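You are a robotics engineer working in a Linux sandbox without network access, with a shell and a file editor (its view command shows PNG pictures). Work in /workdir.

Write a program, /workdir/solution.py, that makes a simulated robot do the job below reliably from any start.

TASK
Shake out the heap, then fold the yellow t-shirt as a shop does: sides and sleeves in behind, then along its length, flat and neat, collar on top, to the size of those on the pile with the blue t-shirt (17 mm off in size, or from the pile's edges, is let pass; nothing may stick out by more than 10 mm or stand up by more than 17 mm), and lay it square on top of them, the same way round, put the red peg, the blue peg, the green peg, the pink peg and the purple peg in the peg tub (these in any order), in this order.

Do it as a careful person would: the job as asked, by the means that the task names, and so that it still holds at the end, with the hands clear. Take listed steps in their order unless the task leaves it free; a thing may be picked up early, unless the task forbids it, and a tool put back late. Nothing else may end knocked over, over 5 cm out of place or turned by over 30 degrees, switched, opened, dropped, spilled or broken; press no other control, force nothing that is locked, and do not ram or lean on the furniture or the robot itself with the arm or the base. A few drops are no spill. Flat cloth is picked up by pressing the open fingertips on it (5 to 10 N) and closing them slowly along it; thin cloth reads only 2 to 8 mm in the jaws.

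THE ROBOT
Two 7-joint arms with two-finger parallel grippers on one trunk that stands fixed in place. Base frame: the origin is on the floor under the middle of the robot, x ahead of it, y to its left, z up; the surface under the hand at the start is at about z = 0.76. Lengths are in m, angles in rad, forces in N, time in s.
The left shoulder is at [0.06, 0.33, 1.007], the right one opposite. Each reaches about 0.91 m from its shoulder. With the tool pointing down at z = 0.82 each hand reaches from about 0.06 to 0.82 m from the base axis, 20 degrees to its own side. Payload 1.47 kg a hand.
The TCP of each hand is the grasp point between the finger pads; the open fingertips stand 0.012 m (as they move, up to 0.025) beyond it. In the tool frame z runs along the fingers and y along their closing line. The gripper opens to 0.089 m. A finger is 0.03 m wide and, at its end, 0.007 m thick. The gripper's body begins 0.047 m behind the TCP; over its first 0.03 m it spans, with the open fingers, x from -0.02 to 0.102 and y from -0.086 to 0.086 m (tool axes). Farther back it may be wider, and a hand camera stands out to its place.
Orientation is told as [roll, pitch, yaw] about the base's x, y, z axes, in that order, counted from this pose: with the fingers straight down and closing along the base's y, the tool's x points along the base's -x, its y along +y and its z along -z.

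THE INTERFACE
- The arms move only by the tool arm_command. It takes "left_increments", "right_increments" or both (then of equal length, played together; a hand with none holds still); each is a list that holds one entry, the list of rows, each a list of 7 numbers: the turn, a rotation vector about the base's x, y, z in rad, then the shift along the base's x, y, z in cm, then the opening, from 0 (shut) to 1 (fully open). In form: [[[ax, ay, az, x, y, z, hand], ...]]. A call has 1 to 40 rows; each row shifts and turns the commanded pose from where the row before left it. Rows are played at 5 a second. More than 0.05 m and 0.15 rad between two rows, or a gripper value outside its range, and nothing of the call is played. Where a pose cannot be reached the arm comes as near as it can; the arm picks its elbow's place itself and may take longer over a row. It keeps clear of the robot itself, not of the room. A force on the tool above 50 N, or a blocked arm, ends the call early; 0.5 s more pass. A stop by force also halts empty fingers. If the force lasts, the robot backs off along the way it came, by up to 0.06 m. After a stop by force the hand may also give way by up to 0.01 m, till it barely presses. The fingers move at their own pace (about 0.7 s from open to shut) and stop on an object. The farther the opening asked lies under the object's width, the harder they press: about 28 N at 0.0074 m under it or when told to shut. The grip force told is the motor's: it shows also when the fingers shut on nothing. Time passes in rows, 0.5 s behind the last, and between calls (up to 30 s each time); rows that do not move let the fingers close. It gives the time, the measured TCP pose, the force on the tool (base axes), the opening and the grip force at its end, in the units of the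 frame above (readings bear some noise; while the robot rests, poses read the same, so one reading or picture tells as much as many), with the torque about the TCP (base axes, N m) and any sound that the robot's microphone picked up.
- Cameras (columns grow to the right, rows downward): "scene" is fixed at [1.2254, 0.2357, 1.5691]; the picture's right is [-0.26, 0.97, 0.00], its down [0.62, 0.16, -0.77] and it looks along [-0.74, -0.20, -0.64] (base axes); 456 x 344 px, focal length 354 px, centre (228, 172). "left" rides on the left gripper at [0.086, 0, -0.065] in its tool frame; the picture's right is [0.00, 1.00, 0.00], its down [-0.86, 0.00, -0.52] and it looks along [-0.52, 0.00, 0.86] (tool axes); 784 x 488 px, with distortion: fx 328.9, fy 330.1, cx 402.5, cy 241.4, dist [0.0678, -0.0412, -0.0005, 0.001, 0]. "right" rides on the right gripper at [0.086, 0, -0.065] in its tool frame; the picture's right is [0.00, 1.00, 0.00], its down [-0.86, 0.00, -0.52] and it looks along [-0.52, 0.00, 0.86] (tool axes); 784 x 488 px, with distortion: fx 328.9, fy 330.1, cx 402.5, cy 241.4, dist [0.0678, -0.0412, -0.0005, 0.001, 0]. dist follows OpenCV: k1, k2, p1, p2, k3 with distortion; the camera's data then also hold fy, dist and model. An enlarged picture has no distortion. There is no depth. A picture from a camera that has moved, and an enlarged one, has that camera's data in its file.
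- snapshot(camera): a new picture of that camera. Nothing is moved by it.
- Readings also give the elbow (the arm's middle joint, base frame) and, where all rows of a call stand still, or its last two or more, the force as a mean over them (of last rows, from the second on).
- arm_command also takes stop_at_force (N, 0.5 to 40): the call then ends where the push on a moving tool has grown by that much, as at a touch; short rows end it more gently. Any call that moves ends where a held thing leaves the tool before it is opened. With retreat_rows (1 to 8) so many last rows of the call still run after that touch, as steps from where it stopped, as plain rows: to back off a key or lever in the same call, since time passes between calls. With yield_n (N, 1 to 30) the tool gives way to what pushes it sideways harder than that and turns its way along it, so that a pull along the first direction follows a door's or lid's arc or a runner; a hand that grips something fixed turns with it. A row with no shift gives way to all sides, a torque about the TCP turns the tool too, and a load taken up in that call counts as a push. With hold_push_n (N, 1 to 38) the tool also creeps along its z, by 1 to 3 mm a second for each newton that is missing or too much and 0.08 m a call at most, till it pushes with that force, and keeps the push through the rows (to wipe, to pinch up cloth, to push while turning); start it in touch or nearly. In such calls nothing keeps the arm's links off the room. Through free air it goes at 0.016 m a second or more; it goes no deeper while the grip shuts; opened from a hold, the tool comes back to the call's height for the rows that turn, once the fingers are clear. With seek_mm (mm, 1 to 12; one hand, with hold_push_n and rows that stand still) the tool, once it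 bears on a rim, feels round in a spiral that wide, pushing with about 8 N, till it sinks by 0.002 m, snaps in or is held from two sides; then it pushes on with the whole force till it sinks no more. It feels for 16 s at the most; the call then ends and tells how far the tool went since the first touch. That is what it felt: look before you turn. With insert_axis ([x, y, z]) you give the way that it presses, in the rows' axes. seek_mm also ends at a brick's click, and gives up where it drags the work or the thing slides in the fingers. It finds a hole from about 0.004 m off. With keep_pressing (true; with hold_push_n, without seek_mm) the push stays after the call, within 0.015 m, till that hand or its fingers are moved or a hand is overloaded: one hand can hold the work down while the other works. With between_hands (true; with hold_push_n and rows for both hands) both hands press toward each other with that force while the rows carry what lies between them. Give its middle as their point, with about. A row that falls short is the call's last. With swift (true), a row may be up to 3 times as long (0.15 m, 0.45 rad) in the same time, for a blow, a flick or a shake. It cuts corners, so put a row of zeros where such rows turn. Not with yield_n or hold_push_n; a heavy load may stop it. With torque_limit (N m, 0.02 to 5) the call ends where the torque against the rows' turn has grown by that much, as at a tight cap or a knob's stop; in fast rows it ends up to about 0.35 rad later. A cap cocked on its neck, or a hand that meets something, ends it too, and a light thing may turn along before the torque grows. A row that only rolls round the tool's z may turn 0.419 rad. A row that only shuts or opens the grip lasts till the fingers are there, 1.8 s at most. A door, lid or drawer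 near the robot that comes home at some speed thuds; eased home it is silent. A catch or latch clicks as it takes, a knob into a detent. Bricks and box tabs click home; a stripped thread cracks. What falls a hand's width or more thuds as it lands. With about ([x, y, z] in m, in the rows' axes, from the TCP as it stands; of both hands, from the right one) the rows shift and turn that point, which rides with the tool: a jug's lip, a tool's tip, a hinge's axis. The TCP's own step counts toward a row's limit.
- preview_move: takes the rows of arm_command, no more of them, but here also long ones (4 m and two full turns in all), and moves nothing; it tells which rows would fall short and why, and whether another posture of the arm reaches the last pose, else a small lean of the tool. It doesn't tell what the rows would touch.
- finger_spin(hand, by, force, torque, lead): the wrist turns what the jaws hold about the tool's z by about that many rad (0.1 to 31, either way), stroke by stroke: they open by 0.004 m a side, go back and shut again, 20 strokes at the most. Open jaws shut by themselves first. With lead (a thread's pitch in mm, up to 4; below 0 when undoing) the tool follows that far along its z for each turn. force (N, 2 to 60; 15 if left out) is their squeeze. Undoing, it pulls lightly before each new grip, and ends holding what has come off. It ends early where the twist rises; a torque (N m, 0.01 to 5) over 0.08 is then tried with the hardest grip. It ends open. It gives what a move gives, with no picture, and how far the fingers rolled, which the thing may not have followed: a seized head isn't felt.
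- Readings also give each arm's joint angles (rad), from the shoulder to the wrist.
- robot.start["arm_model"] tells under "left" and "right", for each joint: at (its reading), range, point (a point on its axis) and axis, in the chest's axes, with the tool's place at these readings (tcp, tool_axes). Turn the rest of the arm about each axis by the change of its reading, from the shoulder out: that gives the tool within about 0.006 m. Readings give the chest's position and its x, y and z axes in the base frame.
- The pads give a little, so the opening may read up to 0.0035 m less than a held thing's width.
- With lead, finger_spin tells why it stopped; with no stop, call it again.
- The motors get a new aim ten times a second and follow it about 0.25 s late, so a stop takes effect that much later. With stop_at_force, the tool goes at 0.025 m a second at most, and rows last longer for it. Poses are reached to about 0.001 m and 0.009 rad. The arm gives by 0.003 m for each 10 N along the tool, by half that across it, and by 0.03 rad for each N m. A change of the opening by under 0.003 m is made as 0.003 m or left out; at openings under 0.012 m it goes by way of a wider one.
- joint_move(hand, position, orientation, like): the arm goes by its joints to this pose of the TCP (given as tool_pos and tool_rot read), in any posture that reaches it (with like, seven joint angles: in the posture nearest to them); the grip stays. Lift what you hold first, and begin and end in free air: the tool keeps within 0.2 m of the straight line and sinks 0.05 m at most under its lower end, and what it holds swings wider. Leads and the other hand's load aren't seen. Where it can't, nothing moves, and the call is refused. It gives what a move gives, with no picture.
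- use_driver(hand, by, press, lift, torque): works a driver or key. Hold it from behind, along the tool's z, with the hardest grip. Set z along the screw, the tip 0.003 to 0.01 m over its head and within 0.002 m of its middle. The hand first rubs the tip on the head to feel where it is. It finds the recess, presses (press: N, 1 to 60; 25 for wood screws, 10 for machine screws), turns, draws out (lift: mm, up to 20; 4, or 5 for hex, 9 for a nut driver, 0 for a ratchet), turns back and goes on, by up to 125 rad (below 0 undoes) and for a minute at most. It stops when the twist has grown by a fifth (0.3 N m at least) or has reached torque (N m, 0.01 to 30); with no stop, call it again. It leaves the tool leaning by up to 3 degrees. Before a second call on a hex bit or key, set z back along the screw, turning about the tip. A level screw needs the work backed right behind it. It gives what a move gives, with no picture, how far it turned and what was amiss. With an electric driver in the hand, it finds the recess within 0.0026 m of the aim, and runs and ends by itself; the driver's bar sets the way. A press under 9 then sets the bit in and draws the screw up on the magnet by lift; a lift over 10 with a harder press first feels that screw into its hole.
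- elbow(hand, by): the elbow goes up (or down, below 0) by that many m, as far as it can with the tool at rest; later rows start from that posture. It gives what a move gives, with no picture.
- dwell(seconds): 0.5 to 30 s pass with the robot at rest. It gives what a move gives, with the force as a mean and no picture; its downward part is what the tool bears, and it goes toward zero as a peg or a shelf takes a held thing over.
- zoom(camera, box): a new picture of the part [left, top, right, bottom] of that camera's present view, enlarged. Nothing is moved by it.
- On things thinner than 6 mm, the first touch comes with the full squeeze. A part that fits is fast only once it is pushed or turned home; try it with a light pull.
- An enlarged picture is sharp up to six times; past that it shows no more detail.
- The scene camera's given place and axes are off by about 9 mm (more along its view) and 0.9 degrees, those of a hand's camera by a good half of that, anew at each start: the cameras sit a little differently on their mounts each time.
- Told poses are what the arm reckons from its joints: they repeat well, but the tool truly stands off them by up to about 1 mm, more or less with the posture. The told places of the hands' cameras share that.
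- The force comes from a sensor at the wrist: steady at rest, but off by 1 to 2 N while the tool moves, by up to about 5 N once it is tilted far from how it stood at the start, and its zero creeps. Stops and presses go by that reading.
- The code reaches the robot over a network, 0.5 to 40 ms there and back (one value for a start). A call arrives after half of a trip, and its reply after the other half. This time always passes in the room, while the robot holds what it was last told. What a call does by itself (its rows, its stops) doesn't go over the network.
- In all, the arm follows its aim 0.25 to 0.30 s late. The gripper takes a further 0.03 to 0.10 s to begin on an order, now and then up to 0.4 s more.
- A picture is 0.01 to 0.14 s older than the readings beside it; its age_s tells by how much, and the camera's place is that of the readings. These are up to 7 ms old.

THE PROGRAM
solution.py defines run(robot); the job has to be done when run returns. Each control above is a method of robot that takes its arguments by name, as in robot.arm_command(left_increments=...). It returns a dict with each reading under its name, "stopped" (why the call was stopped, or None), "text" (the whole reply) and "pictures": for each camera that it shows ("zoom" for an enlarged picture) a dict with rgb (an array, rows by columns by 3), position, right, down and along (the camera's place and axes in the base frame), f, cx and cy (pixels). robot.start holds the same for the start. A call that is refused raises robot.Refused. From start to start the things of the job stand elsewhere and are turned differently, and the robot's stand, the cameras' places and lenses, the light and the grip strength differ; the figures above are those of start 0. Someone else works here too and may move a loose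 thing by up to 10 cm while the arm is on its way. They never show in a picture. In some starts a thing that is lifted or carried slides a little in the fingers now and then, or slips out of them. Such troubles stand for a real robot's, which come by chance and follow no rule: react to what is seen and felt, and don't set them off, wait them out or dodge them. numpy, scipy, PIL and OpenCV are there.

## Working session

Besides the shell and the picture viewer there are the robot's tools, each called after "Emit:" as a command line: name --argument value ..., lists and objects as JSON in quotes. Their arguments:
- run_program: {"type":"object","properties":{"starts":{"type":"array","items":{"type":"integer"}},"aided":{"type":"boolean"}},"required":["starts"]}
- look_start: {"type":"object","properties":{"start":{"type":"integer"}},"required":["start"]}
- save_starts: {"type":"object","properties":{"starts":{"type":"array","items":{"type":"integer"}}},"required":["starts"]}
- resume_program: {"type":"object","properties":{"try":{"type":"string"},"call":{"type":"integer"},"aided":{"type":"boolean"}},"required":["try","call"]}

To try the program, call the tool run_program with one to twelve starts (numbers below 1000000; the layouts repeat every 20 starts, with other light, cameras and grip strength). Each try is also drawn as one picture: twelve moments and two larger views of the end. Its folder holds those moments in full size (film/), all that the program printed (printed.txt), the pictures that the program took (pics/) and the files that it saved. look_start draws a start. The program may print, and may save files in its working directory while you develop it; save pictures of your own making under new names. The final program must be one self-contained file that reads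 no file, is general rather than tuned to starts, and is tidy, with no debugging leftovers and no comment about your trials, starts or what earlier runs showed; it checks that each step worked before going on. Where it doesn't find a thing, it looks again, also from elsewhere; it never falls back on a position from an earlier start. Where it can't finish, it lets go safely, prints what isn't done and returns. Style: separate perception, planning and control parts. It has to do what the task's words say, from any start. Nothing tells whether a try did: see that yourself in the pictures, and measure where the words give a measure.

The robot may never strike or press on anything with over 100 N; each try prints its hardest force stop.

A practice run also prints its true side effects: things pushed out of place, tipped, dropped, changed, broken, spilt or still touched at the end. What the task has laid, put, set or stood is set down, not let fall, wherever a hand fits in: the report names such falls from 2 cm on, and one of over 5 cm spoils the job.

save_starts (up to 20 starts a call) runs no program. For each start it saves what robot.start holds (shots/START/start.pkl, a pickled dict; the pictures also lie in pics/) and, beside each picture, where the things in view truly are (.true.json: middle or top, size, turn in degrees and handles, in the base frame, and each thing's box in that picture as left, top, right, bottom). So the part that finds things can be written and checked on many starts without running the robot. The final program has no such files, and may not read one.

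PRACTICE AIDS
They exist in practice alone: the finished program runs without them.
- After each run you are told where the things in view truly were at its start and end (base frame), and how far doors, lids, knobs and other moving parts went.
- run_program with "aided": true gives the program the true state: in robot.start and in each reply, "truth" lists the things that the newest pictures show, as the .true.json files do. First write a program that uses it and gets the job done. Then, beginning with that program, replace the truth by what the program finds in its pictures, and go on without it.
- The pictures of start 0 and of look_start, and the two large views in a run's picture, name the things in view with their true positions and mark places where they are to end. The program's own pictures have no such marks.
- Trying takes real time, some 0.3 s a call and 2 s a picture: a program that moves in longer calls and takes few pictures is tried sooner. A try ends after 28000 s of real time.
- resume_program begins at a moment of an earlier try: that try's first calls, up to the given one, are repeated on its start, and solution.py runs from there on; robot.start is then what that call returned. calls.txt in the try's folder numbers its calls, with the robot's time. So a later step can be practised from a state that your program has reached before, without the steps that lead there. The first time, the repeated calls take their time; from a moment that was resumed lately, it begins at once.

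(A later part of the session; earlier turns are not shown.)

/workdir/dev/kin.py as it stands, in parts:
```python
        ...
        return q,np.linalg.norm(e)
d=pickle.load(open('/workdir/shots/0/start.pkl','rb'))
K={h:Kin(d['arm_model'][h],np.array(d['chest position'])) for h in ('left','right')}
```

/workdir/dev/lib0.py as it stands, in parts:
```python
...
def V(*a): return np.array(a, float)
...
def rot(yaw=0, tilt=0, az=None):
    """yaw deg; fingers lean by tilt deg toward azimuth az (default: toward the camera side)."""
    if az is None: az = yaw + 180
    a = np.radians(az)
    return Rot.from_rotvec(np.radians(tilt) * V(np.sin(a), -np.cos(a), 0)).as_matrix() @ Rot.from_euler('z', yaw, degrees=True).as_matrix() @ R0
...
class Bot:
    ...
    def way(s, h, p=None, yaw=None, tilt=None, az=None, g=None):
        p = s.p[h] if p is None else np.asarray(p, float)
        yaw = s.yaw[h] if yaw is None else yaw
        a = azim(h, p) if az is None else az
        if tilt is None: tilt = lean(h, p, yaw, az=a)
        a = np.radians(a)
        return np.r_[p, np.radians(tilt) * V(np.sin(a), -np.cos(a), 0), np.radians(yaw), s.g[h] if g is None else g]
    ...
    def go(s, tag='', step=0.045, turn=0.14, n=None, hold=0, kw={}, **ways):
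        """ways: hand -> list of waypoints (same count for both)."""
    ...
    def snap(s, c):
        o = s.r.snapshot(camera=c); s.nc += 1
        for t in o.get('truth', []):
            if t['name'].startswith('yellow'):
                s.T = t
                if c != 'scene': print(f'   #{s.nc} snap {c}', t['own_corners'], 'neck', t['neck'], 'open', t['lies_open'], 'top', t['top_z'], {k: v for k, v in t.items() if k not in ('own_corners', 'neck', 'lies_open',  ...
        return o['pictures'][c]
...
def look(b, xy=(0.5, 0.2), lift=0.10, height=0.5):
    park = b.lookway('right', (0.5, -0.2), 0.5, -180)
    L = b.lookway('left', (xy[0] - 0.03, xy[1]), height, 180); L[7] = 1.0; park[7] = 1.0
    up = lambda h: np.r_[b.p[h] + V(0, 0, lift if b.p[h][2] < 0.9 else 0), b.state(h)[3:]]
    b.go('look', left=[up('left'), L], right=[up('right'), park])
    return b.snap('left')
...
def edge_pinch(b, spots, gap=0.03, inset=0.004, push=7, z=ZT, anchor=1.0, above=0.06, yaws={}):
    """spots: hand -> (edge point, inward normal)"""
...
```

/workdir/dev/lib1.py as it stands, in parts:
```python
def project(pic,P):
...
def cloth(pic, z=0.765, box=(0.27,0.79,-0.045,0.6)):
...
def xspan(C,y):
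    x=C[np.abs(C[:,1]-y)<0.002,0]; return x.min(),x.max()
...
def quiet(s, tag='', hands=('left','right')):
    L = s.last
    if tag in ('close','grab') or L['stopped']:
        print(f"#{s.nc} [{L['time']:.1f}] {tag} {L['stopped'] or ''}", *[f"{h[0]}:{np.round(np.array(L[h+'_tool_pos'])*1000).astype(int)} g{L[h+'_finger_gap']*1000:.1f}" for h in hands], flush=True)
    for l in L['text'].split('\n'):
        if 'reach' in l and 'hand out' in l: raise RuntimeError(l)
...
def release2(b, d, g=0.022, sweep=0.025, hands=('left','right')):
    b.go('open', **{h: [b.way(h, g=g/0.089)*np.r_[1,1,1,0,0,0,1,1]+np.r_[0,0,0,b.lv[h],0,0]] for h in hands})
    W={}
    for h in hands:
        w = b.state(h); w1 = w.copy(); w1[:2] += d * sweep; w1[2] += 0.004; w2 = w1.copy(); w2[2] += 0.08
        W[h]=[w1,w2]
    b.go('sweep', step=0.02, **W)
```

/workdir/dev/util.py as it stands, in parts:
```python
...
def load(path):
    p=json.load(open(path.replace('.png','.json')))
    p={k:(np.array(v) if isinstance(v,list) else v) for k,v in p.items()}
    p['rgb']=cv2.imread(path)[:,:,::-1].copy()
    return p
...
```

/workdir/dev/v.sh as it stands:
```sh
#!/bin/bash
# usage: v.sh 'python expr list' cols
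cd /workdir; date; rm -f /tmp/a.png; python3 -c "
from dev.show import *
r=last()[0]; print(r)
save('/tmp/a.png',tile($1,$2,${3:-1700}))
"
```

View /tmp/a.png

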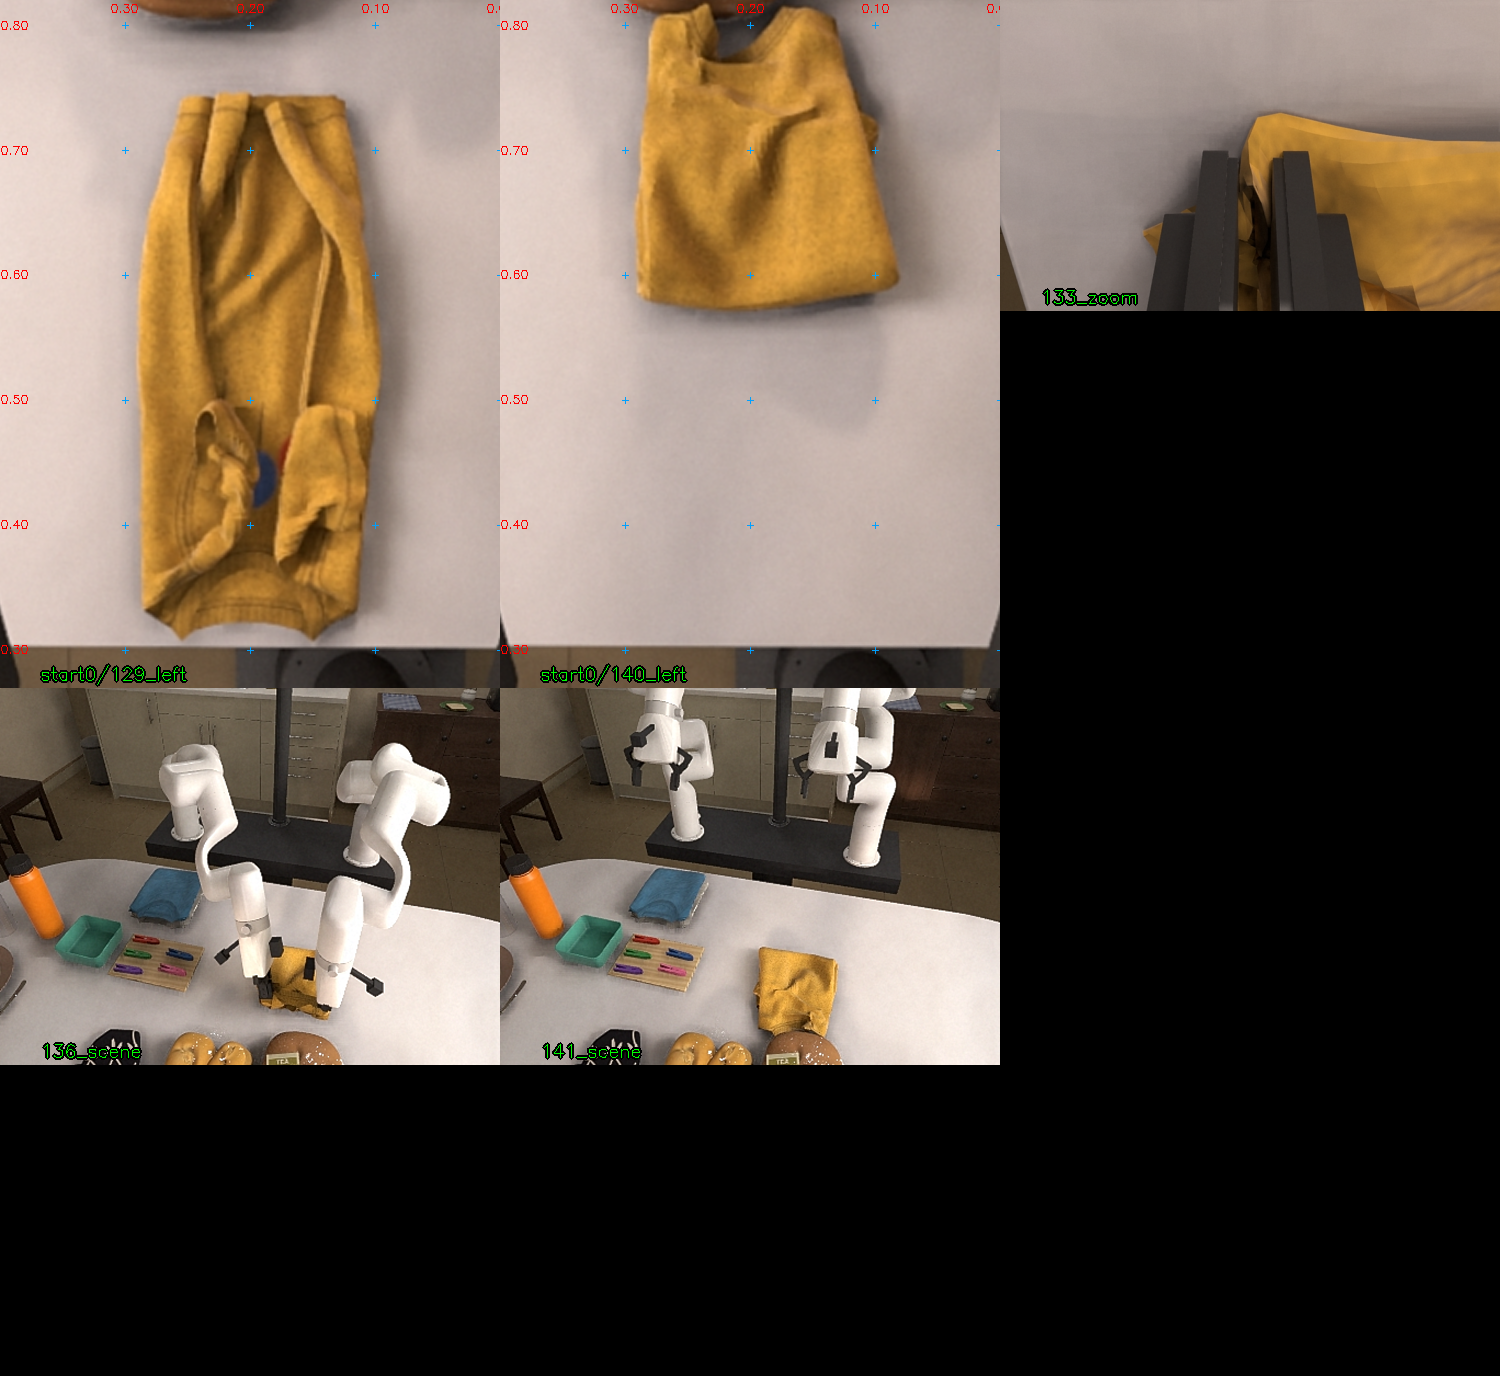

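```bash
cd /workdir; cat >> dev/lib1.py <<'E'
def neckframe(C):
    x0=C[:,0].min(); N=C[C[:,0]<x0+0.03]; ym=(N[:,1].min()+N[:,1].max())/2
    a=N[N[:,1]>ym]; a=a[a[:,0].argmin()]; c=N[N[:,1]<ym]; c=c[c[:,0].argmin()]
    return (a+c)/2
def shoulder_pinch(b,C,t,gap=0.035):
    o=neckframe(C); S={}
    for h,sg in (('left',1),('right',-1)):
        y=o[1]+sg*t; e=V(xspan(C,y)[0],y); a=np.radians(-sg*33)
        S[h]=(e,V(np.cos(a),np.sin(a)))
    edge_pinch(b,S,gap=gap,yaws={'left':237,'right':-237})
    return o
def pair(b,tag,pts,yc,yaw=237,**k):
    b.go(tag,**{h:[b.way(h,V(x,yc+sg*t,z),sg*yaw,*( (tilt,0) if tilt else ())) for x,z,t,tilt in pts] for h,sg in (('left',1),('right',-1))},**k)
E
cat > dev/x2.py <<'E'
def run(robot):
    b = Bot(robot); X=V(1,0); Y=V(0,1); yc=0.19
    C = cloth(b.snap('left'))
    for name,t in (('A',0.135),('B',0.135),('C',0.165)):
        o = shoulder_pinch(b,C,t); t=(b.p['left'][1]-b.p['right'][1])/2; xe=b.p['left'][0]-o[0]+0.32; print(name,t,xe)
        pair(b,'up',[(xe+0.03,0.86,t,0),(0.56,1.06,t,0)],yc,hold=3)
        b.snap('scene'); b.r.zoom(camera='scene',box=[190,130,400,300]); b.nc+=1
        if name=='B':
            pair(b,'lay',[(xe+0.09,0.90,t,0),(xe+0.03,0.80,t-0.06,0),(xe,0.795,t-0.06,0),(xe,0.795,t,0)],yc,step=0.03)
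        else:
            pair(b,'lay',[(xe+0.09,0.90,t,0),(xe+0.02,0.81,t,0),(xe,0.795,t,0)],yc,step=0.03)
        release2(b,-X,sweep=0.015)
        C = cloth(look(b))
E
cat dev/lib0.py dev/lib1.py dev/x2.py > solution.py; python3 -c "
import solution as s, numpy as np
from dev.util import *
C=s.cloth(load('runs/009_start0/pics/094_left.png')); print(s.neckframe(C)); print(s.rot(237)[:,1], s.rot(-237)[:,1])"
```

```text
[0.313 0.191]
[ 0.83867057 -0.54463904  0.        ] [-0.83867057 -0.54463904  0.        ]
```

Emit:
resume_program --try "009_start0" --call 73 --aided true

```text
start 0: the program ran to its end; ended at 187 s after 34 calls; force stops 0; side effects: none; picture: runs/013_start0/film.png
truly, at the start (base frame, m): yellow t-shirt middle [0.507, 0.421, 0.792], its own corners (two of the hem, then the upper outer ends) [[0.586, 0.425, 0.761], [0.514, 0.417, 0.761], [0.457, 0.519, 0.761], [0.562, 0.344, 0.761]], the middle of its top edge [0.422, 0.444, 0.765], 20% lying open; red peg middle [0.628, -0.219, 0.774], turned 93.0 degrees; peg tub top [0.677, -0.352, 0.764], turned -91.0 degrees; blue peg middle [0.653, -0.111, 0.774], turned 86.0 degrees; green peg middle [0.678, -0.219, 0.774], turned 92.0 degrees; pink peg middle [0.703, -0.111, 0.774], turned 88.0 degrees; purple peg middle [0.728, -0.219, 0.774], turned 94.0 degrees; folded blue t-shirt middle [0.455, -0.226, 0.791], turned -89.0 degrees; folded white t-shirt middle [0.465, -0.222, 0.77], turned -91.0 degrees; little wooden board middle [0.678, -0.165, 0.764], turned 0.0 degrees; lid middle [0.65, -0.505, 0.997], turned 90.0 degrees; peg tub middle [0.677, -0.352, 0.785], turned -91.0 degrees; orange flask middle [0.65, -0.505, 0.884], turned 90.0 degrees
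truly, at the end (base frame, m): yellow t-shirt middle [0.511, 0.174, 0.769], its own corners (two of the hem, then the upper outer ends) [[0.703, 0.034, 0.765], [0.671, 0.341, 0.774], [0.43, 0.355, 0.765], [0.448, -0.034, 0.761]], the middle of its top edge [0.403, 0.169, 0.762], 69% lying open; red peg middle [0.628, -0.219, 0.774], turned 93.0 degrees; peg tub top [0.677, -0.352, 0.764], turned -91.0 degrees; blue peg middle [0.653, -0.111, 0.774], turned 86.0 degrees; green peg middle [0.678, -0.219, 0.774], turned 92.0 degrees; pink peg middle [0.703, -0.111, 0.774], turned 88.0 degrees; purple peg middle [0.728, -0.219, 0.774], turned 94.0 degrees; folded blue t-shirt middle [0.455, -0.226, 0.791], turned -89.0 degrees; folded white t-shirt middle [0.465, -0.222, 0.77], turned -91.0 degrees; lid middle [0.65, -0.505, 0.997], turned 90.0 degrees
   #1 snap left [[0.744, 0.032, 0.764], [0.739, 0.34, 0.774], [0.442, 0.358, 0.767], [0.415, 0.058, 0.761]] neck [0.322, 0.19, 0.762] open 0.9 top 0.795 {}
#4 [137.9] close  l:[395 308 787] g4.3 r:[388  79 786] g3.5
A 0.11454999999999999 0.4023999999999999
   #12 snap left [[0.717, 0.042, 0.764], [0.696, 0.348, 0.774], [0.444, 0.372, 0.768], [0.436, 0.048, 0.761]] neck [0.333, 0.182, 0.762] open 0.8 top 0.797 {}
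#15 [156.3] close  l:[420 298 788] g3.9 r:[421  69 787] g3.9
B 0.11445 0.4159999999999999
   #23 snap left [[0.705, 0.034, 0.765], [0.681, 0.342, 0.774], [0.441, 0.371, 0.768], [0.43, -0.023, 0.761]] neck [0.343, 0.205, 0.762] open 0.75 top 0.798 {}
#26 [175.9] close  l:[444 350 789] g5.9 r:[423  60 787] g4.7
C 0.1453 0.43049999999999994
   #34 snap left [[0.703, 0.034, 0.765], [0.671, 0.341, 0.774], [0.43, 0.355, 0.765], [0.448, -0.034, 0.761]] neck [0.403, 0.169, 0.762] open 0.69 top 0.804 {}
```

```bash
cd /workdir; dev/v.sh "[top(f,(0.27,0.80,-0.08,0.46,0.001)) for f in pics(r,'left')[1:]]+[raw(f,540) for f in pics(r,'zoom')]" 3
```

```text
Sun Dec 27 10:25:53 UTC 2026
/workdir/runs/013_start0
```

View /tmp/a.png

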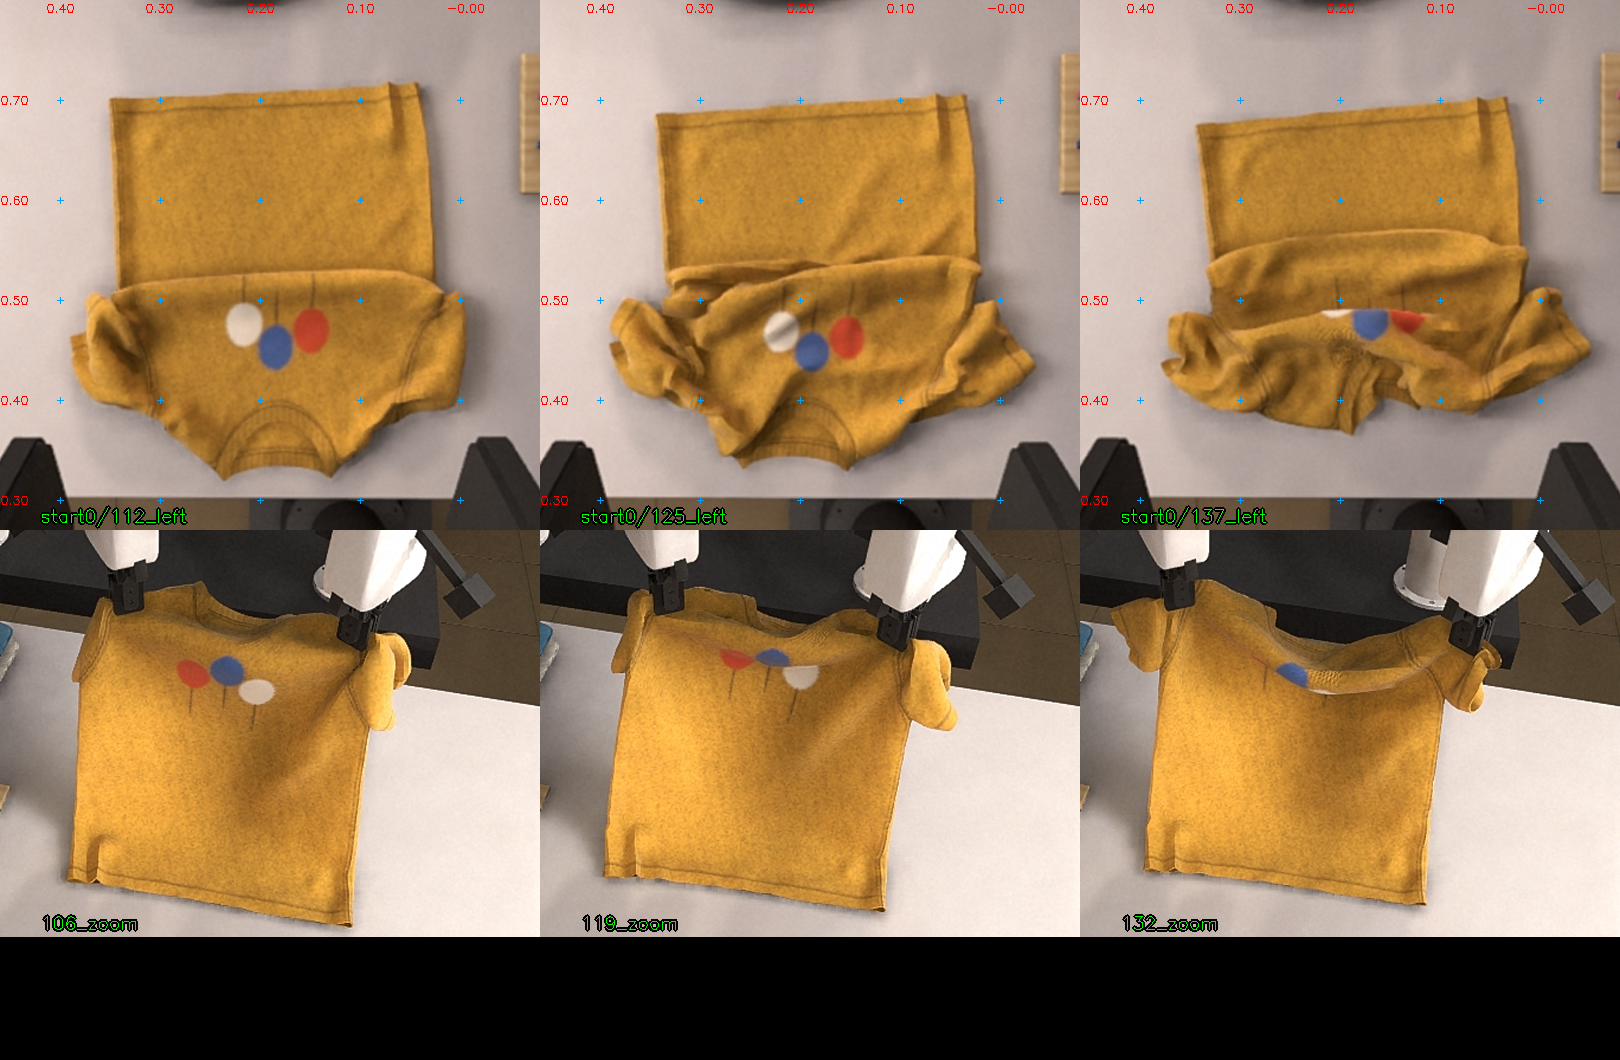

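```bash
cd /workdir; python3 - <<'E'
import json,glob,pickle,numpy as np,cv2
from dev.util import *
from scipy.spatial.transform import Rotation as Rot
np.set_printoptions(precision=2,suppress=True,linewidth=200)
d=pickle.load(open('shots/0/start.pkl','rb')); print(np.array(d['arm_model']['left']['range']).T)
def patch(p,c,r):
    g=np.mgrid[-r:r:12j,-r:r:12j].reshape(2,-1).T; uv=project(p,np.c_[g+c[:2],np.full(len(g),c[2])]).astype(int)
    H,W=p['rgb'].shape[:2]
    if uv.min()<0 or uv[:,0].max()>=W or uv[:,1].max()>=H: return None
    return p['rgb'][uv[:,1],uv[:,0]].astype(float)+.5
for i in list(range(0,20,2))+list(range(100,120)):
    d=pickle.load(open(f'shots/{i}/start.pkl','rb')); dx=-0.1 if i%20==14 else 0
    s=f"{i:3d} "
    for h,sy in (('left',.33),('right',-.33)):
        P=d[h+'_tool_pos']; az=np.degrees(np.arctan2(P[1]-sy,P[0]-.06)); s+=f"{h[0]} {np.array(P)} yaw-az {np.degrees(d[h+'_tool_rot'][2])-az:4.0f} q7 {d[h+'_joint angles'][6]:5.2f} q1 {d[h+'_joint angles'][0]:5.2f} q2 {d[h+'_joint angles'][1]:5.2f}| "
    for c in ('left','scene'):
        p=load(f'shots/{i}/pics/000_{c}.png'); t=patch(p,np.array([.45+dx,.15,.76]),.05); y=patch(p,np.array([.51+dx,.43,.82]),.025)
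        if t is None or y is None: continue
        w=np.median(t,0); y=y/w
        s+=f"{c} w{w.astype(int)} r{np.percentile(y[:,0],[5,95])} g/r{np.percentile(y[:,1]/y[:,0],[5,95])} b/r{np.percentile(y[:,2]/y[:,0],[5,95])}"; break
    print(s)
E
```

```text
[[-3.05 -2.02 -3.05 -0.05 -3.05 -1.66 -3.05]
 [ 3.05  2.06  3.05  3.16  3.05  3.11  3.05]]
  0 l [0.43 0.17 1.05] yaw-az   23 q7 -2.68 q1  0.69 q2 -0.27| r [ 0.43 -0.17  1.06] yaw-az  -23 q7 -2.43 q1  1.47 q2 -0.45| left w[186 168 160] r[0.65 1.02] g/r[0.73 0.79] b/r[0.28 0.35]
  2 l [0.44 0.15 1.05] yaw-az   25 q7 -2.65 q1  0.70 q2 -0.22| r [ 0.34 -0.2   1.11] yaw-az  -26 q7 -2.40 q1  1.11 q2 -0.64| left w[168 163 155] r[0.66 1.18] g/r[0.73 0.78] b/r[0.27 0.35]
  4 l [0.38 0.1  1.07] yaw-az   36 q7 -2.45 q1  0.88 q2 -0.29| r [ 0.33 -0.62  1.12] yaw-az   47 q7  2.34 q1 -0.76 q2 -0.25| left w[172 157 150] r[0.38 0.87] g/r[0.65 0.76] b/r[0.16 0.37]
  6 l [0.44 0.16 1.02] yaw-az   25 q7 -2.66 q1  0.69 q2 -0.22| r [ 0.5  -0.28  1.03] yaw-az   -6 q7 -2.83 q1  1.24 q2 -0.26| left w[180 164 153] r[0.32 0.79] g/r[0.67 0.77] b/r[0.14 0.39]
  8 l [0.37 0.14 1.13] yaw-az   32 q7 -2.44 q1  1.05 q2 -0.41| r [ 0.33 -0.62  1.13] yaw-az   47 q7  2.36 q1 -0.62 q2 -0.24| left w[146 142 146] r[0.68 1.1 ] g/r[0.73 0.77] b/r[0.27 0.35]
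 10 l [0.43 0.17 1.05] yaw-az   23 q7 -2.68 q1  0.69 q2 -0.27| r [ 0.34 -0.62  1.03] yaw-az   47 q7  2.29 q1 -0.96 q2 -0.27| left w[150 137 131] r[0.33 0.84] g/r[0.65 0.76] b/r[0.1  0.37]
 12 l [0.38 0.1  1.11] yaw-az   36 q7 -2.46 q1  0.89 q2 -0.30| r [ 0.41 -0.22  1.08] yaw-az  -18 q7 -2.43 q1  1.36 q2 -0.61| left w[211 200 194] r[0.46 1.02] g/r[0.74 0.79] b/r[0.27 0.36]
 14 l [0.43 0.16 1.05] yaw-az   25 q7 -2.66 q1  0.70 q2 -0.24| r [ 0.36 -0.15  1.09] yaw-az  -31 q7 -2.44 q1  1.02 q2 -0.47| scene w[163 149 141] r[0.56 1.26] g/r[0.69 0.81] b/r[0.19 0.42]
 16 l [0.45 0.12 1.05] yaw-az   28 q7 -2.60 q1  0.92 q2 -0.15| r [ 0.34 -0.62  1.05] yaw-az   47 q7  2.33 q1 -0.78 q2 -0.27| left w[166 155 150] r[0.34 0.95] g/r[0.65 0.76] b/r[0.16 0.39]
 18 l [0.38 0.11 1.08] yaw-az   35 q7 -2.46 q1  0.90 q2 -0.32| r [ 0.4  -0.24  1.07] yaw-az  -15 q7 -2.42 q1  1.33 q2 -0.69| left w[184 166 152] r[0.26 0.8 ] g/r[0.64 0.77] b/r[0.07 0.39]
100 l [0.36 0.15 1.1 ] yaw-az   31 q7 -2.42 q1  1.06 q2 -0.46| r [ 0.34 -0.62  1.12] yaw-az   46 q7  2.37 q1 -0.62 q2 -0.25| left w[207 196 186] r[0.6  1.13] g/r[0.75 0.79] b/r[0.29 0.36]
101 l [0.38 0.1  1.11] yaw-az   36 q7 -2.51 q1  0.68 q2 -0.29| r [ 0.41 -0.22  1.04] yaw-az  -17 q7 -2.41 q1  1.36 q2 -0.64| left w[199 185 175] r[0.27 0.75] g/r[0.67 0.76] b/r[0.13 0.38]
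102 l [0.44 0.14 1.05] yaw-az   26 q7 -2.48 q1  1.44 q2 -0.31| r [ 0.4  -0.24  1.04] yaw-az  -15 q7 -2.41 q1  1.32 q2 -0.70| left w[162 158 157] r[0.92 1.13] g/r[0.74 0.8 ] b/r[0.29 0.36]
103 l [0.43 0.16 1.06] yaw-az   24 q7 -2.67 q1  0.70 q2 -0.25| r [ 0.34 -0.62  1.12] yaw-az   46 q7  2.31 q1 -0.96 q2 -0.25| left w[188 178 178] r[0.3  0.76] g/r[0.63 0.74] b/r[0.13 0.36]
104 l [0.37 0.12 1.07] yaw-az   34 q7 -2.46 q1  0.93 q2 -0.37| r [ 0.34 -0.62  1.05] yaw-az   47 q7  2.33 q1 -0.78 q2 -0.27| left w[169 165 163] r[0.31 0.81] g/r[0.66 0.75] b/r[0.16 0.37]
105 l [0.37 0.11 1.07] yaw-az   35 q7 -2.46 q1  0.91 q2 -0.34| r [ 0.43 -0.24  1.08] yaw-az  -14 q7 -2.33 q1  1.62 q2 -0.76| left w[220 212 213] r[0.7 1.1] g/r[0.75 0.8 ] b/r[0.32 0.39]
106 l [0.37 0.12 1.12] yaw-az   34 q7 -2.47 q1  0.91 q2 -0.33| r [ 0.45 -0.22  1.07] yaw-az  -16 q7 -2.32 q1  1.72 q2 -0.72| left w[176 159 151] r[0.28 0.81] g/r[0.66 0.77] b/r[0.14 0.39]
107 l [0.42 0.19 1.07] yaw-az   21 q7 -2.70 q1  0.67 q2 -0.32| r [ 0.41 -0.22  1.1 ] yaw-az  -18 q7 -2.43 q1  1.38 q2 -0.60| left w[155 151 151] r[0.73 1.1 ] g/r[0.73 0.78] b/r[0.28 0.35]
108 l [0.43 0.18 1.05] yaw-az   22 q7 -2.69 q1  0.68 q2 -0.30| r [ 0.33 -0.62  1.06] yaw-az   47 q7  2.29 q1 -0.97 q2 -0.27| left w[177 171 179] r[0.69 1.1 ] g/r[0.72 0.79] b/r[0.29 0.36]
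109 l [0.42 0.19 1.05] yaw-az   21 q7 -2.69 q1  0.68 q2 -0.32| r [ 0.39 -0.25  1.09] yaw-az  -14 q7 -2.43 q1  1.33 q2 -0.70| left w[143 130 122] r[0.42 1.08] g/r[0.68 0.78] b/r[0.18 0.38]
110 l [0.43 0.18 1.02] yaw-az   22 q7 -2.50 q1  1.28 q2 -0.41| r [ 0.52 -0.31  1.03] yaw-az   -2 q7 -2.63 q1 -1.45 q2  0.61| left w[158 144 137] r[0.27 0.7 ] g/r[0.65 0.76] b/r[0.12 0.38]
111 l [0.37 0.12 1.1 ] yaw-az   34 q7 -2.46 q1  0.91 q2 -0.34| r [ 0.45 -0.28  1.03] yaw-az   -8 q7 -2.39 q1  1.59 q2 -0.83| left w[175 167 170] r[0.76 1.28] g/r[0.75 0.79] b/r[0.31 0.36]
112 l [0.37 0.13 1.07] yaw-az   33 q7 -2.43 q1  1.02 q2 -0.39| r [ 0.34 -0.62  1.05] yaw-az   47 q7  2.33 q1 -0.78 q2 -0.27| left w[166 162 162] r[0.75 1.07] g/r[0.73 0.78] b/r[0.29 0.37]
113 l [0.43 0.18 1.07] yaw-az   23 q7 -2.68 q1  0.68 q2 -0.28| r [ 0.41 -0.21  1.07] yaw-az  -18 q7 -2.43 q1  1.38 q2 -0.59| left w[171 163 156] r[0.21 0.6 ] g/r[0.64 0.78] b/r[0.1  0.36]
114 l [0.42 0.18 1.07] yaw-az   22 q7 -2.69 q1  0.68 q2 -0.30| r [ 0.42 -0.2   1.03] yaw-az  -20 q7 -2.42 q1  1.40 q2 -0.53| scene w[155 145 136] r[1.   1.43] g/r[0.76 0.83] b/r[0.25 0.51]
115 l [0.42 0.2  1.08] yaw-az   20 q7 -2.71 q1  0.66 q2 -0.34| r [ 0.41 -0.22  1.06] yaw-az  -18 q7 -2.42 q1  1.36 q2 -0.62| left w[160 155 155] r[0.24 0.79] g/r[0.67 0.76] b/r[0.16 0.39]
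116 l [0.42 0.19 1.05] yaw-az   21 q7 -2.70 q1  0.67 q2 -0.33| r [ 0.33 -0.62  1.12] yaw-az   47 q7  2.36 q1 -0.62 q2 -0.25| left w[168 159 158] r[0.34 0.91] g/r[0.66 0.76] b/r[0.14 0.38]
117 l [0.38 0.11 1.12] yaw-az   35 q7 -2.52 q1  0.69 q2 -0.30| r [ 0.4  -0.24  1.05] yaw-az  -15 q7 -2.42 q1  1.32 q2 -0.69| left w[209 189 173] r[0.27 0.76] g/r[0.66 0.78] b/r[0.12 0.4 ]
118 l [0.42 0.2  1.03] yaw-az   20 q7 -2.70 q1  0.67 q2 -0.34| r [ 0.34 -0.62  1.13] yaw-az   46 q7  2.38 q1 -0.60 q2 -0.25| left w[186 175 160] r[0.27 0.61] g/r[0.69 0.8 ] b/r[0.16 0.4 ]
119 l [0.43 0.18 1.07] yaw-az   23 q7 -2.56 q1  1.14 q2 -0.34| r [ 0.33 -0.62  1.1 ] yaw-az   47 q7  2.29 q1 -0.97 q2 -0.26| left w[172 167 164] r[0.74 1.12] g/r[0.73 0.78] b/r[0.28 0.35]
```

```bash
cd /workdir; grep -h -i " q \|left \[\|right \[\|->\|joint" runs/00[789]_start0/printed.txt | cut -c1-220 | head -30; python3 - <<'E'
import pickle,numpy as np
np.set_printoptions(precision=3,suppress=True,linewidth=200)
d=pickle.load(open('/workdir/shots/0/start.pkl','rb'))
from dev.kin import *
for h in K:
    t,R,P,A=K[h].fk(np.array([0,0,0,np.pi/2,0,np.pi/2,0])); print(h,t); print(np.c_[P,A])
print(d['text'][:1500])
E
```

```text
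   pinch left [0.648 0.335] yaw 260.0 tilt 0
   pinch right [0.64  0.062] yaw -80.0 tilt 0
      ! right hand out of reach, approached as far as the arm can: row 15 (row 15: joint 1 at its end (1 is at the shoulder); short by 0.017 m and 0.07 rad)
      ! right hand out of reach, approached as far as the arm can: row 2 (row 2: joint 1 at its end (1 is at the shoulder); short by 0.022 m and 0.017 rad)
      ! right hand out of reach, approached as far as the arm can: row 9 (row 9: joint 1 at its end (1 is at the shoulder); short by 0.043 m and 0.0 rad)
      ! right hand out of reach, approached as far as the arm can: row 1 (row 1: joint 1 at its end (1 is at the shoulder); short by 0.0 m and 0.052 rad)
   #10 snap left [[0.657, 0.043, 0.771], [0.668, 0.355, 0.767], [0.335, 0.402, 0.773], [0.353, 0.003, 0.762]] neck [0.443, 0.218, 0.767] open 0.72 top 0.793 {}
left [ 0.175 -0.92   0.234  2.388 -0.003  1.15   0.367]
    out = b.r.joint_move(hand=h, position=b.last[h + '_tool_pos'], orientation=b.last[h + '_tool_rot'], like=[float(x) for x in q])
      q [0.175, -0.92, 0.234, 2.388, -0.003, 1.15, 0.367] [1.37, -0.757, -0.604, 2.162, -0.827, 1.299, 0.922]
      q [0.335, -0.894, 0.147, 2.386, -0.127, 1.159, 0.476] [0.892, -0.606, -0.337, 2.196, -0.534, 1.105, 0.709]
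   pinch left [0.372 0.313] yaw 238.99999999999997 tilt 0
   pinch right [0.374 0.106] yaw -59.0 tilt 0
      q [-0.007, -0.131, 0.065, 2.808, 0.031, 0.461, 1.058] [1.196, 0.49, -0.265, 1.962, 0.194, 0.702, -1.293]
      q [0.0, 0.234, 0.087, 1.082, -0.028, 1.609, 1.11] [0.881, 0.396, -0.354, 1.087, 0.176, 1.061, -1.548]
      q [0.026, -0.176, 0.101, 2.826, 0.035, 0.501, 1.124] [1.229, 0.429, -0.3, 2.049, 0.183, 0.7, -1.295]
   #13 snap left [[0.744, 0.032, 0.764], [0.739, 0.34, 0.774], [0.442, 0.358, 0.767], [0.415, 0.058, 0.761]] neck [0.322, 0.19, 0.762] open 0.9 top 0.795 {}
      q [0.271, -0.675, 0.133, 2.279, -0.152, 1.037, 0.447] [0.836, -0.609, -0.304, 2.208, -0.494, 1.084, 0.675]
left [0.531 0.33  1.131]
[[ 0.06   0.33   1.007  0.     0.    -1.   ]
 [ 0.06   0.33   1.007 -0.     1.     0.   ]
 [ 0.06   0.33   1.3    0.     0.    -1.   ]
 [ 0.112  0.33   1.3    0.     1.     0.   ]
 [ 0.455  0.33   1.377 -1.     0.    -0.   ]
 [ 0.455  0.33   1.377  0.     1.    -0.   ]
 [ 0.531  0.33   1.28  -0.    -0.     1.   ]]
right [ 0.531 -0.33   1.131]
[[ 0.06  -0.33   1.007  0.     0.     1.   ]
 [ 0.06  -0.33   1.007  0.     1.     0.   ]
 [ 0.06  -0.33   1.3    0.    -0.     1.   ]
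 [ 0.113 -0.33   1.3   -0.     1.     0.   ]
 [ 0.455 -0.33   1.377  1.     0.    -0.   ]
 [ 0.455 -0.33   1.377 -0.     1.     0.   ]
 [ 0.531 -0.33   1.28  -0.     0.    -1.   ]]
time: 0.0
left_tool_pos: [0.4296, 0.1714, 1.0456]
left_tool_rot: [0.0, 0.0, 0.0]
left_ft_force: [0.0, 0.0, 0.0]
left_moment: [0.0, 0.0, 0.0]
left_finger_gap: 0.0889
left_gripper_force: 0.0
left_joint angles: [0.691, -0.269, -0.251, 2.084, -0.068, 1.319, -2.676]
left_elbow: [0.046, 0.359, 1.3029]
right_tool_pos: [0.4299, -0.1709, 1.0571]
right_tool_rot: [-0.002, -0.003, 0.004]
right_ft_force: [0.0, 0.0, 0.0]
right_moment: [0.0, 0.0, 0.0]
right_finger_gap: 0.0889
right_gripper_force: 0.0
right_joint angles: [1.471, -0.447, -0.866, 2.04, -0.342, 1.41, -2.431]
right_elbow: [0.0901, -0.4291, 1.2862]
chest position: [0.0, 0.0001, 1.0069]
chest axes: [[1.0, 0.0004, 0.0], [-0.0004, 1.0, 0.0], [0.0, 0.0, 1.0]]
```

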